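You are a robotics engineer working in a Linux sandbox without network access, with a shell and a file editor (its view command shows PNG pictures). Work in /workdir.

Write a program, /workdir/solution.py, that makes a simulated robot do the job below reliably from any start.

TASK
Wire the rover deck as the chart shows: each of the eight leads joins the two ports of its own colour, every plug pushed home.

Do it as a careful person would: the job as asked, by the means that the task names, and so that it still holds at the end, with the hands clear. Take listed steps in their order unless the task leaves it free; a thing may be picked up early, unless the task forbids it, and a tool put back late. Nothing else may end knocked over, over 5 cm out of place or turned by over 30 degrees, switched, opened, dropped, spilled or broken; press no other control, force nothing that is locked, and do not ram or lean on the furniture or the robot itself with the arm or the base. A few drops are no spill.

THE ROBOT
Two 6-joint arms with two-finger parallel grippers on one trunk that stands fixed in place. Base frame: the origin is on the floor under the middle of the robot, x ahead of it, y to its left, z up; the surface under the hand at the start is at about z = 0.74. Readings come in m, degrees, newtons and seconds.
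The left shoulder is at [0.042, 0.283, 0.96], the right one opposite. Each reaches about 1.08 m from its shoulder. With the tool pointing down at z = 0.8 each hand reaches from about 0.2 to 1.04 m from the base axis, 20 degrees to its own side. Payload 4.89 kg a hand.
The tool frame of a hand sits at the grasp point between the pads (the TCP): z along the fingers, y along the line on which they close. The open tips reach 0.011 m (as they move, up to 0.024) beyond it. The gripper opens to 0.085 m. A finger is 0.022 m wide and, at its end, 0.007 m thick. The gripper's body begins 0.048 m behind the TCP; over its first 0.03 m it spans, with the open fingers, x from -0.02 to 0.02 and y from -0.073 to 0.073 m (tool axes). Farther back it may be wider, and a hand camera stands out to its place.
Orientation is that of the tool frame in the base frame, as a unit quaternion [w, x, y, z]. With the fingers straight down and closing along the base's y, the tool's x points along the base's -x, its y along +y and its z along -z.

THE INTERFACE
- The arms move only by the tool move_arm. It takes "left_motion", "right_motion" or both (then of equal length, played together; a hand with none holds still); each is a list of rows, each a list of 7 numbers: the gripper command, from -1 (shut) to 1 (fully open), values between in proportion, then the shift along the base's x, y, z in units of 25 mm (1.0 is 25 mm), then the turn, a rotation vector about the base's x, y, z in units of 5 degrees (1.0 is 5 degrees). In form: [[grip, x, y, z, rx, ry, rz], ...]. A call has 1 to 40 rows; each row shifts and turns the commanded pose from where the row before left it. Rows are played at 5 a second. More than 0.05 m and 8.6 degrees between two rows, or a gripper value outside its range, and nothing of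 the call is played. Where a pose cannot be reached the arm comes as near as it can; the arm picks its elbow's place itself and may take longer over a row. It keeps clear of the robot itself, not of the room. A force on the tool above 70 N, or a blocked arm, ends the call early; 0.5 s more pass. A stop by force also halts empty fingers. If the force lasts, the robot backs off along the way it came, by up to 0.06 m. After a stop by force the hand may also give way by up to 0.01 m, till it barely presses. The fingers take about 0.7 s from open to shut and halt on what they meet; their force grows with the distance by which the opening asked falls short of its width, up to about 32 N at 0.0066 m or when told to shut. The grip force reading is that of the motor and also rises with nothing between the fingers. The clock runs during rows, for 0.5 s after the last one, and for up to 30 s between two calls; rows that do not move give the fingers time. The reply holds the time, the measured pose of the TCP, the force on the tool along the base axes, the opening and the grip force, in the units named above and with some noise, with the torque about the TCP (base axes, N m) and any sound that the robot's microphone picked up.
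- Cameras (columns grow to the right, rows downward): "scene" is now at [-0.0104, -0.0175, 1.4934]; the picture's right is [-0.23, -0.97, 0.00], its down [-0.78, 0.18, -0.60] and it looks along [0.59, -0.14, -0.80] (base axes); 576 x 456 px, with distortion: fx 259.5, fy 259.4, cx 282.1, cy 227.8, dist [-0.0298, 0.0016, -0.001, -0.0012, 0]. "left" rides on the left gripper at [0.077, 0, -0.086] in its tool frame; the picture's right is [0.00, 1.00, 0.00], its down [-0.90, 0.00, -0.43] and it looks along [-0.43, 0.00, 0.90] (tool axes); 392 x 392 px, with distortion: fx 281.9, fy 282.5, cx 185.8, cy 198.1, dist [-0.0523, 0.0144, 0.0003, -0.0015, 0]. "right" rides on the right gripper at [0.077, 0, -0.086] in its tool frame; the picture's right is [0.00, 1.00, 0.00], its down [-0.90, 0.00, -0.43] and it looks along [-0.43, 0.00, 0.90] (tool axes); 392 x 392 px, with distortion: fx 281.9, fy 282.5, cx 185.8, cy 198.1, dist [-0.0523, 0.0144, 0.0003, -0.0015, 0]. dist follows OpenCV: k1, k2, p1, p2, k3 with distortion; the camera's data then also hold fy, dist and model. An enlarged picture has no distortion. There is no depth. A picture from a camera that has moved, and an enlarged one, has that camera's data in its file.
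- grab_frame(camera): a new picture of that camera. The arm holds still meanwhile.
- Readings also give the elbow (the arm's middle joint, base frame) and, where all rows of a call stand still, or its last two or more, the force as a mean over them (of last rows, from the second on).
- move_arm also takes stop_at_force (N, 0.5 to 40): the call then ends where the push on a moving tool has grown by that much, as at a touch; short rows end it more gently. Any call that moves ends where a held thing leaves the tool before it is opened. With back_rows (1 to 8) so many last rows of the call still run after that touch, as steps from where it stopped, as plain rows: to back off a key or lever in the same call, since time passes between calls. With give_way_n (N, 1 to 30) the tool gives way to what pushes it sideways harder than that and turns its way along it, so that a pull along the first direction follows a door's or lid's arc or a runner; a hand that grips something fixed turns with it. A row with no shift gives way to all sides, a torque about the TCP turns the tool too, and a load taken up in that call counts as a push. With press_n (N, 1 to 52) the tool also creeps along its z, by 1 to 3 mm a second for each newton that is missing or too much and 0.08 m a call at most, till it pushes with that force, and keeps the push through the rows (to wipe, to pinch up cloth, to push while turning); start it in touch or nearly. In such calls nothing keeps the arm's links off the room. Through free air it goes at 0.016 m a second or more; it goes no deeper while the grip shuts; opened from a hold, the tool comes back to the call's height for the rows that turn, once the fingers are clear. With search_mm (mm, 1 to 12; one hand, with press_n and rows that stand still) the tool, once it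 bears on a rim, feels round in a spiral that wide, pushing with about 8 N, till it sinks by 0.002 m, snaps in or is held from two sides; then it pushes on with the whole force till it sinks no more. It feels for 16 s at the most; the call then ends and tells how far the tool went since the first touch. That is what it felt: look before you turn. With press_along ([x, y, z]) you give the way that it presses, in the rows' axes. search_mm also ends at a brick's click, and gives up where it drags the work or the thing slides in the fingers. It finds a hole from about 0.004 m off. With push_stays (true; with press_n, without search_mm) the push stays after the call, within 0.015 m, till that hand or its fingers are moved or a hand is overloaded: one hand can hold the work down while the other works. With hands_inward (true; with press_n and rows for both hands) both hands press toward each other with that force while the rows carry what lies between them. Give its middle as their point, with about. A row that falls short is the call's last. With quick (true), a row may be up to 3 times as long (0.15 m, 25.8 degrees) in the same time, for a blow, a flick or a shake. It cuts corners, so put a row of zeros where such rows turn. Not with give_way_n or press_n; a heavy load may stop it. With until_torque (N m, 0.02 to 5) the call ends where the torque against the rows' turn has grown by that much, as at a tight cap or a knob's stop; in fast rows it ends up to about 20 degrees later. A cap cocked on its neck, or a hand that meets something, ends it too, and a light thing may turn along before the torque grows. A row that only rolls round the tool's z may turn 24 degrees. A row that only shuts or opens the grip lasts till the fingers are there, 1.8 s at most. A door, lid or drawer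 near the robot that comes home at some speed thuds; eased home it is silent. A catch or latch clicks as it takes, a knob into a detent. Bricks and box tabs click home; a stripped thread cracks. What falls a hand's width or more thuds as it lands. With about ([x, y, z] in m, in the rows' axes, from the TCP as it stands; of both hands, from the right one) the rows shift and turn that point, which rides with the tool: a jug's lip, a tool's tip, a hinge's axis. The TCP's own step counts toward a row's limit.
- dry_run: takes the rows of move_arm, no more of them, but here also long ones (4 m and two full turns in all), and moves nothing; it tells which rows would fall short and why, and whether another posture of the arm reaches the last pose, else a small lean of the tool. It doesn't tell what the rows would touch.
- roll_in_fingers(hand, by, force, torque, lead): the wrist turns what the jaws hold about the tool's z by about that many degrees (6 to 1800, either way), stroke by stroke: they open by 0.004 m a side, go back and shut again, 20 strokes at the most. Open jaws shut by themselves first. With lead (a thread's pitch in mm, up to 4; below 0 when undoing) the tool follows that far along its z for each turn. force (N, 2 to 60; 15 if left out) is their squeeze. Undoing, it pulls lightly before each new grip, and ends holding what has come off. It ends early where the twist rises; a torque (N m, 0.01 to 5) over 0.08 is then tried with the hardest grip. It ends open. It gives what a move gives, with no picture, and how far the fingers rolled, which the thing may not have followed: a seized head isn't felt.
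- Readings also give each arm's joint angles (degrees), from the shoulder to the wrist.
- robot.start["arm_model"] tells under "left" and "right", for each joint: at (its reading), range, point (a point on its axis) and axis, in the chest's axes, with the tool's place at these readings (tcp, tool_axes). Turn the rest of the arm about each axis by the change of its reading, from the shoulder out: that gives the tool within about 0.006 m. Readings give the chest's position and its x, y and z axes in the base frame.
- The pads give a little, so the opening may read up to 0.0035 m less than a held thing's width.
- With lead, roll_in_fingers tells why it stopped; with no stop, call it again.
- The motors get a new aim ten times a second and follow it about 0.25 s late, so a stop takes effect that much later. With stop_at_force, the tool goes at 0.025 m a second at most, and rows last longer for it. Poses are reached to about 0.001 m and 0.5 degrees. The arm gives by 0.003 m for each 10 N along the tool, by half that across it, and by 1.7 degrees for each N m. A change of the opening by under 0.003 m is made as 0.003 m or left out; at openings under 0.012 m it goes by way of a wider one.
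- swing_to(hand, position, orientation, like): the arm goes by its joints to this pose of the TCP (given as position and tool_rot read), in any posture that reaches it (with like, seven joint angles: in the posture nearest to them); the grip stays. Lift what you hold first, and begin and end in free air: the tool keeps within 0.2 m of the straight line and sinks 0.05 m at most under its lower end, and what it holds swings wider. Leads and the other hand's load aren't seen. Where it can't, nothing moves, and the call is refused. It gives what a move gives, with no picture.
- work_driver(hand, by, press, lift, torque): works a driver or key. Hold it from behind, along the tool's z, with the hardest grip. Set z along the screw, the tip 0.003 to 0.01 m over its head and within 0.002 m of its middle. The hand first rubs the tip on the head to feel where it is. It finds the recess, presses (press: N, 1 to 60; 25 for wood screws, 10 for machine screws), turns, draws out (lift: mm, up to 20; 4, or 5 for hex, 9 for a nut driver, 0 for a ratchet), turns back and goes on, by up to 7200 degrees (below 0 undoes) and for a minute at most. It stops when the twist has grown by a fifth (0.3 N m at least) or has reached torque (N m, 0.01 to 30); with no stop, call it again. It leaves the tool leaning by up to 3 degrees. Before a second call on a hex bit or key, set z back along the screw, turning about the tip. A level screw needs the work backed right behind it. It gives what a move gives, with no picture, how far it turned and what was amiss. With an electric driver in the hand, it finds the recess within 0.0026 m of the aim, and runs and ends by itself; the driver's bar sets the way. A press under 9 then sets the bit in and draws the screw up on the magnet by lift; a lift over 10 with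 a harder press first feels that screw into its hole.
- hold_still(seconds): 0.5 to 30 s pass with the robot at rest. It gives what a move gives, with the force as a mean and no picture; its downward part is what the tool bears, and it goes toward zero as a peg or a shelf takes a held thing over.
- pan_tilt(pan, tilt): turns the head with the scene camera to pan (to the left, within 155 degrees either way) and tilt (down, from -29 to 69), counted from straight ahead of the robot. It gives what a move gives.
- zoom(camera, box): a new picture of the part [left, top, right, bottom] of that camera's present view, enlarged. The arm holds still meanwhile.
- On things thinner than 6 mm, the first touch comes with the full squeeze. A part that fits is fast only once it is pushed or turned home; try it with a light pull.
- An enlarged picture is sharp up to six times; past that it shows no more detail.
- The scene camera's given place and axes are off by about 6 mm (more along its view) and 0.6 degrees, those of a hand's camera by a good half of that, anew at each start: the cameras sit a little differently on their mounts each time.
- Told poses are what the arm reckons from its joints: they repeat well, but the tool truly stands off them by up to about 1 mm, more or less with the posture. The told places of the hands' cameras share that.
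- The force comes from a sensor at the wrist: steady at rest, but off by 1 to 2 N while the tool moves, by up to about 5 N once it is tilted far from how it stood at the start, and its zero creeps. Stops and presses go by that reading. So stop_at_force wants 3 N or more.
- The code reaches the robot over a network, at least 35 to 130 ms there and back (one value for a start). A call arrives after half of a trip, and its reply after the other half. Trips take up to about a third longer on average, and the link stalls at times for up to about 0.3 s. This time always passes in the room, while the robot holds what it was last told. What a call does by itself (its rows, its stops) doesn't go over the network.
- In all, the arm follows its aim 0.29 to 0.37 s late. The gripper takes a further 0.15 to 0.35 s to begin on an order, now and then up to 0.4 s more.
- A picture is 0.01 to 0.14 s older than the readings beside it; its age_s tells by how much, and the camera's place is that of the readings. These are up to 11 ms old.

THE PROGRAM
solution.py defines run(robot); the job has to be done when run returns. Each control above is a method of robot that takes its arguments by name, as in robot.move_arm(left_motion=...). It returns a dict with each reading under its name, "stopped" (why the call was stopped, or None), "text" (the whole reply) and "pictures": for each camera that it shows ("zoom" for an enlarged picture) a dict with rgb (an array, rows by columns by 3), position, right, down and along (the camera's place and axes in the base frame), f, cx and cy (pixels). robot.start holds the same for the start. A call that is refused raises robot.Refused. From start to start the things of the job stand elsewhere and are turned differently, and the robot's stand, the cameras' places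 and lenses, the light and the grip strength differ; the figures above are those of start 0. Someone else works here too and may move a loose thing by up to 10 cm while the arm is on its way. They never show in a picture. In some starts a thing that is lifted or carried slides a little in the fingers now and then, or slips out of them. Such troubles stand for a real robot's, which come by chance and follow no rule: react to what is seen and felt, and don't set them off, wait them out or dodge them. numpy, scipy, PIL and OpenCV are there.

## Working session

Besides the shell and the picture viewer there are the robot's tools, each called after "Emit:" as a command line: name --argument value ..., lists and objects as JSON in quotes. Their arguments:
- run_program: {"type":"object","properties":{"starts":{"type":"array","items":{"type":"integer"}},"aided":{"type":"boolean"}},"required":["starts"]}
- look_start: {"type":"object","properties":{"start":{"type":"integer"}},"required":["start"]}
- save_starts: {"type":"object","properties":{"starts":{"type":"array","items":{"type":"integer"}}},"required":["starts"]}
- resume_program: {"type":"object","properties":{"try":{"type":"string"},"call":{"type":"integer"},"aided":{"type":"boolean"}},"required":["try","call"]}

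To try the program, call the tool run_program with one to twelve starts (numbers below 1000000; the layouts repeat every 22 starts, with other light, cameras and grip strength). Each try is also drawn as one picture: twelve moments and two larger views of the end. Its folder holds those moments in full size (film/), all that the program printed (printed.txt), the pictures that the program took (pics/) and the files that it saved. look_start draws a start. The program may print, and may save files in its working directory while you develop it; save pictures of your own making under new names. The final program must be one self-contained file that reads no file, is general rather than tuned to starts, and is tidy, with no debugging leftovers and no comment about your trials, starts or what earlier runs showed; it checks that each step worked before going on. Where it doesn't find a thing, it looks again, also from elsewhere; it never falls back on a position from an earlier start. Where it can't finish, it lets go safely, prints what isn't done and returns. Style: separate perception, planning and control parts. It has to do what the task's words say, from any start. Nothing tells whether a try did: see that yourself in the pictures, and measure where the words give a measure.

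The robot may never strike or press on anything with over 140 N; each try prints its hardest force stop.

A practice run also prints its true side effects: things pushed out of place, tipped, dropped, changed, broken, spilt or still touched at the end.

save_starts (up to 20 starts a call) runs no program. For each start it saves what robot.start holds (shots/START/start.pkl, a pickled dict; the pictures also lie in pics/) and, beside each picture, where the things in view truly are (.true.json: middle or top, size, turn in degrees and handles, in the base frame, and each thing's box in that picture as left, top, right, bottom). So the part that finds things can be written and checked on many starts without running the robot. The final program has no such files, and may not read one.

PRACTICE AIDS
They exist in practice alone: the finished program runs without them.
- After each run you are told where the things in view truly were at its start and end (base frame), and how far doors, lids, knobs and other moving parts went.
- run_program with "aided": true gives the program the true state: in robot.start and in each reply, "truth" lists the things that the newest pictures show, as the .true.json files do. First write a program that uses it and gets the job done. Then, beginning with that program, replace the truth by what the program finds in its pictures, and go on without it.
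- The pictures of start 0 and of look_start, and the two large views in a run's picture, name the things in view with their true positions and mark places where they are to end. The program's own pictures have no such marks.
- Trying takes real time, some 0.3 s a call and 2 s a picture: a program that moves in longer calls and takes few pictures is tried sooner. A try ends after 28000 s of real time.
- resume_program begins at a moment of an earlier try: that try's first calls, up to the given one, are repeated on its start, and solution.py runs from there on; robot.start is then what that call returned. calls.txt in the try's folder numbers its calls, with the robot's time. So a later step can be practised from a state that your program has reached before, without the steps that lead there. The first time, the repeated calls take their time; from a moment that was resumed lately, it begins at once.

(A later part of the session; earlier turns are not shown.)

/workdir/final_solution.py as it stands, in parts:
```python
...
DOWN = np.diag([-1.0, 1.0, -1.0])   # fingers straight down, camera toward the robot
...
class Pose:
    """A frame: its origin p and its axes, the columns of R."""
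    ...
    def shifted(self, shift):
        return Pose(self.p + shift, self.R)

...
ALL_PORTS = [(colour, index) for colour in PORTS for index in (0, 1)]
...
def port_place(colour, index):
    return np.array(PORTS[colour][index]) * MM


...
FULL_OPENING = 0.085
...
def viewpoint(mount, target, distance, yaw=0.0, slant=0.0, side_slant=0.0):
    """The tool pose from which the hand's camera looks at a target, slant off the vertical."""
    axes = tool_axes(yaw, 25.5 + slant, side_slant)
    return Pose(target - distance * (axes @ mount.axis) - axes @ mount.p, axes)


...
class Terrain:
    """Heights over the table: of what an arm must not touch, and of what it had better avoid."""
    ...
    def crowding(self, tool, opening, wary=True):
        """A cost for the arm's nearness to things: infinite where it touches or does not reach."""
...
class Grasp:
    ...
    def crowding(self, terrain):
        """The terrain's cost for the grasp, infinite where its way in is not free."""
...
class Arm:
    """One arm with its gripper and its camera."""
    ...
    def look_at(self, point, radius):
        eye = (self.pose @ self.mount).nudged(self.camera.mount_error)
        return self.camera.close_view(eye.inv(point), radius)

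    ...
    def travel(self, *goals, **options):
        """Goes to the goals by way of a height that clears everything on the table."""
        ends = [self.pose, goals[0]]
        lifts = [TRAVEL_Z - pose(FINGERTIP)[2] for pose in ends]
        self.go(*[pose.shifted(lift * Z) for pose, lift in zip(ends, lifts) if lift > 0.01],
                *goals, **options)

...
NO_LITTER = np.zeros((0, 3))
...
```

Emit:
resume_program --try "040_start7002" --call 525 --aided true

```text
start 7002: the program ran to its end; ended at 1001 s after 8 calls; force stops 0; side effects: none; picture: runs/043_start7002/film.png
truly, at the start (base frame, m): red lead middle [0.568, 0.198, 0.743]; red plug middle [0.445, 0.198, 0.746], turned -89.0 degrees; red plug middle [0.692, 0.202, 0.746], turned -89.0 degrees; orange lead middle [0.499, 0.225, 0.743]; orange plug middle [0.376, 0.239, 0.746], turned -95.0 degrees; orange plug middle [0.622, 0.216, 0.746], turned -95.0 degrees; yellow lead middle [0.507, 0.164, 0.743]; yellow plug middle [0.384, 0.163, 0.746], turned -89.0 degrees; yellow plug middle [0.631, 0.169, 0.746], turned -89.0 degrees; green lead middle [0.487, 0.115, 0.743]; green plug middle [0.363, 0.112, 0.746], turned -88.0 degrees; green plug middle [0.61, 0.122, 0.746], turned -88.0 degrees; blue lead middle [0.566, -0.275, 0.743]; blue plug middle [0.443, -0.282, 0.746], turned -87.0 degrees; blue plug middle [0.69, -0.271, 0.746], turned -87.0 degrees; white lead middle [0.497, -0.296, 0.743]
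truly, at the end (base frame, m): red lead middle [0.568, 0.035, 0.856]; red plug middle [0.528, 0.065, 0.808], turned -89.0 degrees; red plug middle [0.609, 0.06, 0.814], turned -105.0 degrees; orange lead middle [0.496, 0.003, 0.841]; orange plug middle [0.529, 0.025, 0.808], turned -89.0 degrees; orange plug middle [0.455, -0.049, 0.808], turned -30.0 degrees; yellow lead middle [0.546, -0.067, 0.864]; yellow plug middle [0.529, -0.016, 0.808], turned 0.0 degrees; yellow plug middle [0.529, -0.089, 0.81], turned -1.0 degrees; green lead middle [0.416, 0.007, 0.847]; green plug middle [0.421, 0.017, 0.816], turned -59.0 degrees; green plug middle [0.414, -0.049, 0.808], turned 0.0 degrees; blue lead middle [0.43, -0.136, 0.875]; blue plug middle [0.421, -0.167, 0.816], turned -150.0 degrees; blue plug middle [0.414, -0.101, 0.808], turned 179.0 degrees; white lead middle [0.503, -0.138, 0.856]
[]
```

```bash
cd /workdir && cp final_solution.py solution.py && cmp solution.py runs/040_start20/solution.py && echo "final restored" && head -9 solution.py
```

```text
final restored
"""Wires the rover deck: each of the eight leads joins the two ports of its own colour.

The leads lie flat and the ports face up, so a plug is taken with the hand leaning over its
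cable and is then stood on end. A plug that leaves no room for that is first pinched from above
and moved to a freer place.

Parts: model (what the things are like), perception, planning, control, and the job itself.
Lengths are in metres and angles in degrees.
"""
```

```bash
cd /workdir && cp final_solution.py solution.py && cat >> solution.py <<'E'

def run(robot):
    arm = Arm(robot, 'right')
    deck = Pose(np.array([0.421, -0.075, 0.74]), np.eye(3))
    terrain = Terrain('right', deck, {p: None for p in ALL_PORTS}, NO_LITTER, 2, [])
    target = deck(port_place('pink', 1)) + 0.008 * Z - 0.03 * X
    best = None
    for yaw in range(-180, 180, 15):
        for slant in (-80, -70, -60):
            pose = viewpoint(arm.mount, target, 0.24, yaw, slant)
            eye = (pose @ arm.mount).p
            if eye[1] < target[1] - 0.15 and terrain.crowding(pose, FULL_OPENING) == 0:
                if best is None or eye[2] < best[0]:
                    best = (eye[2], pose)
    arm.travel(Pose(np.array([0.44, -0.42, 1.08]), DOWN), best[1].shifted(0.1 * Z), best[1], settle=2)
    cv2.imwrite('side.png', np.asarray(arm.look_at(target, 0.075).picture['rgb'])[..., ::-1])
E
```

```text
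(no output)
```

Emit:
resume_program --try "040_start7002" --call 525 --aided true

```text
start 7002: the program ran to its end; ended at 1002 s after 4 calls; force stops 0; side effects: none; picture: runs/044_start7002/film.png
truly, at the start (base frame, m): red lead middle [0.568, 0.198, 0.743]; red plug middle [0.445, 0.198, 0.746], turned -89.0 degrees; red plug middle [0.692, 0.202, 0.746], turned -89.0 degrees; orange lead middle [0.499, 0.225, 0.743]; orange plug middle [0.376, 0.239, 0.746], turned -95.0 degrees; orange plug middle [0.622, 0.216, 0.746], turned -95.0 degrees; yellow lead middle [0.507, 0.164, 0.743]; yellow plug middle [0.384, 0.163, 0.746], turned -89.0 degrees; yellow plug middle [0.631, 0.169, 0.746], turned -89.0 degrees; green lead middle [0.487, 0.115, 0.743]; green plug middle [0.363, 0.112, 0.746], turned -88.0 degrees; green plug middle [0.61, 0.122, 0.746], turned -88.0 degrees; blue lead middle [0.566, -0.275, 0.743]; blue plug middle [0.443, -0.282, 0.746], turned -87.0 degrees; blue plug middle [0.69, -0.271, 0.746], turned -87.0 degrees; white lead middle [0.497, -0.296, 0.743]
truly, at the end (base frame, m): red lead middle [0.568, 0.035, 0.856]; red plug middle [0.528, 0.065, 0.808], turned -89.0 degrees; red plug middle [0.609, 0.06, 0.814], turned -105.0 degrees; orange lead middle [0.496, 0.003, 0.841]; orange plug middle [0.529, 0.025, 0.808], turned -89.0 degrees; orange plug middle [0.455, -0.049, 0.808], turned -30.0 degrees; yellow lead middle [0.546, -0.067, 0.864]; yellow plug middle [0.529, -0.016, 0.808], turned 0.0 degrees; yellow plug middle [0.529, -0.089, 0.81], turned -1.0 degrees; green lead middle [0.416, 0.007, 0.847]; green plug middle [0.421, 0.017, 0.816], turned -59.0 degrees; blue lead middle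 [0.43, -0.136, 0.875]; blue plug middle [0.421, -0.167, 0.816], turned -150.0 degrees; blue plug middle [0.414, -0.101, 0.808], turned 179.0 degrees; white lead middle [0.503, -0.138, 0.856]; white plug middle [0.455, -0.101, 0.806], turned 0.0 degrees
```

```bash
cd /workdir && cp final_solution.py solution.py && cmp solution.py runs/040_start20/solution.py && echo "final restored"; ls runs/044_start7002
```

```text
final restored
calls.txt
film
film.png
pics
printed.txt
side.png
solution.py
```

View /workdir/runs/044_start7002/side.png

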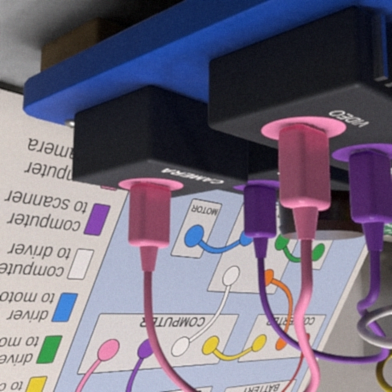

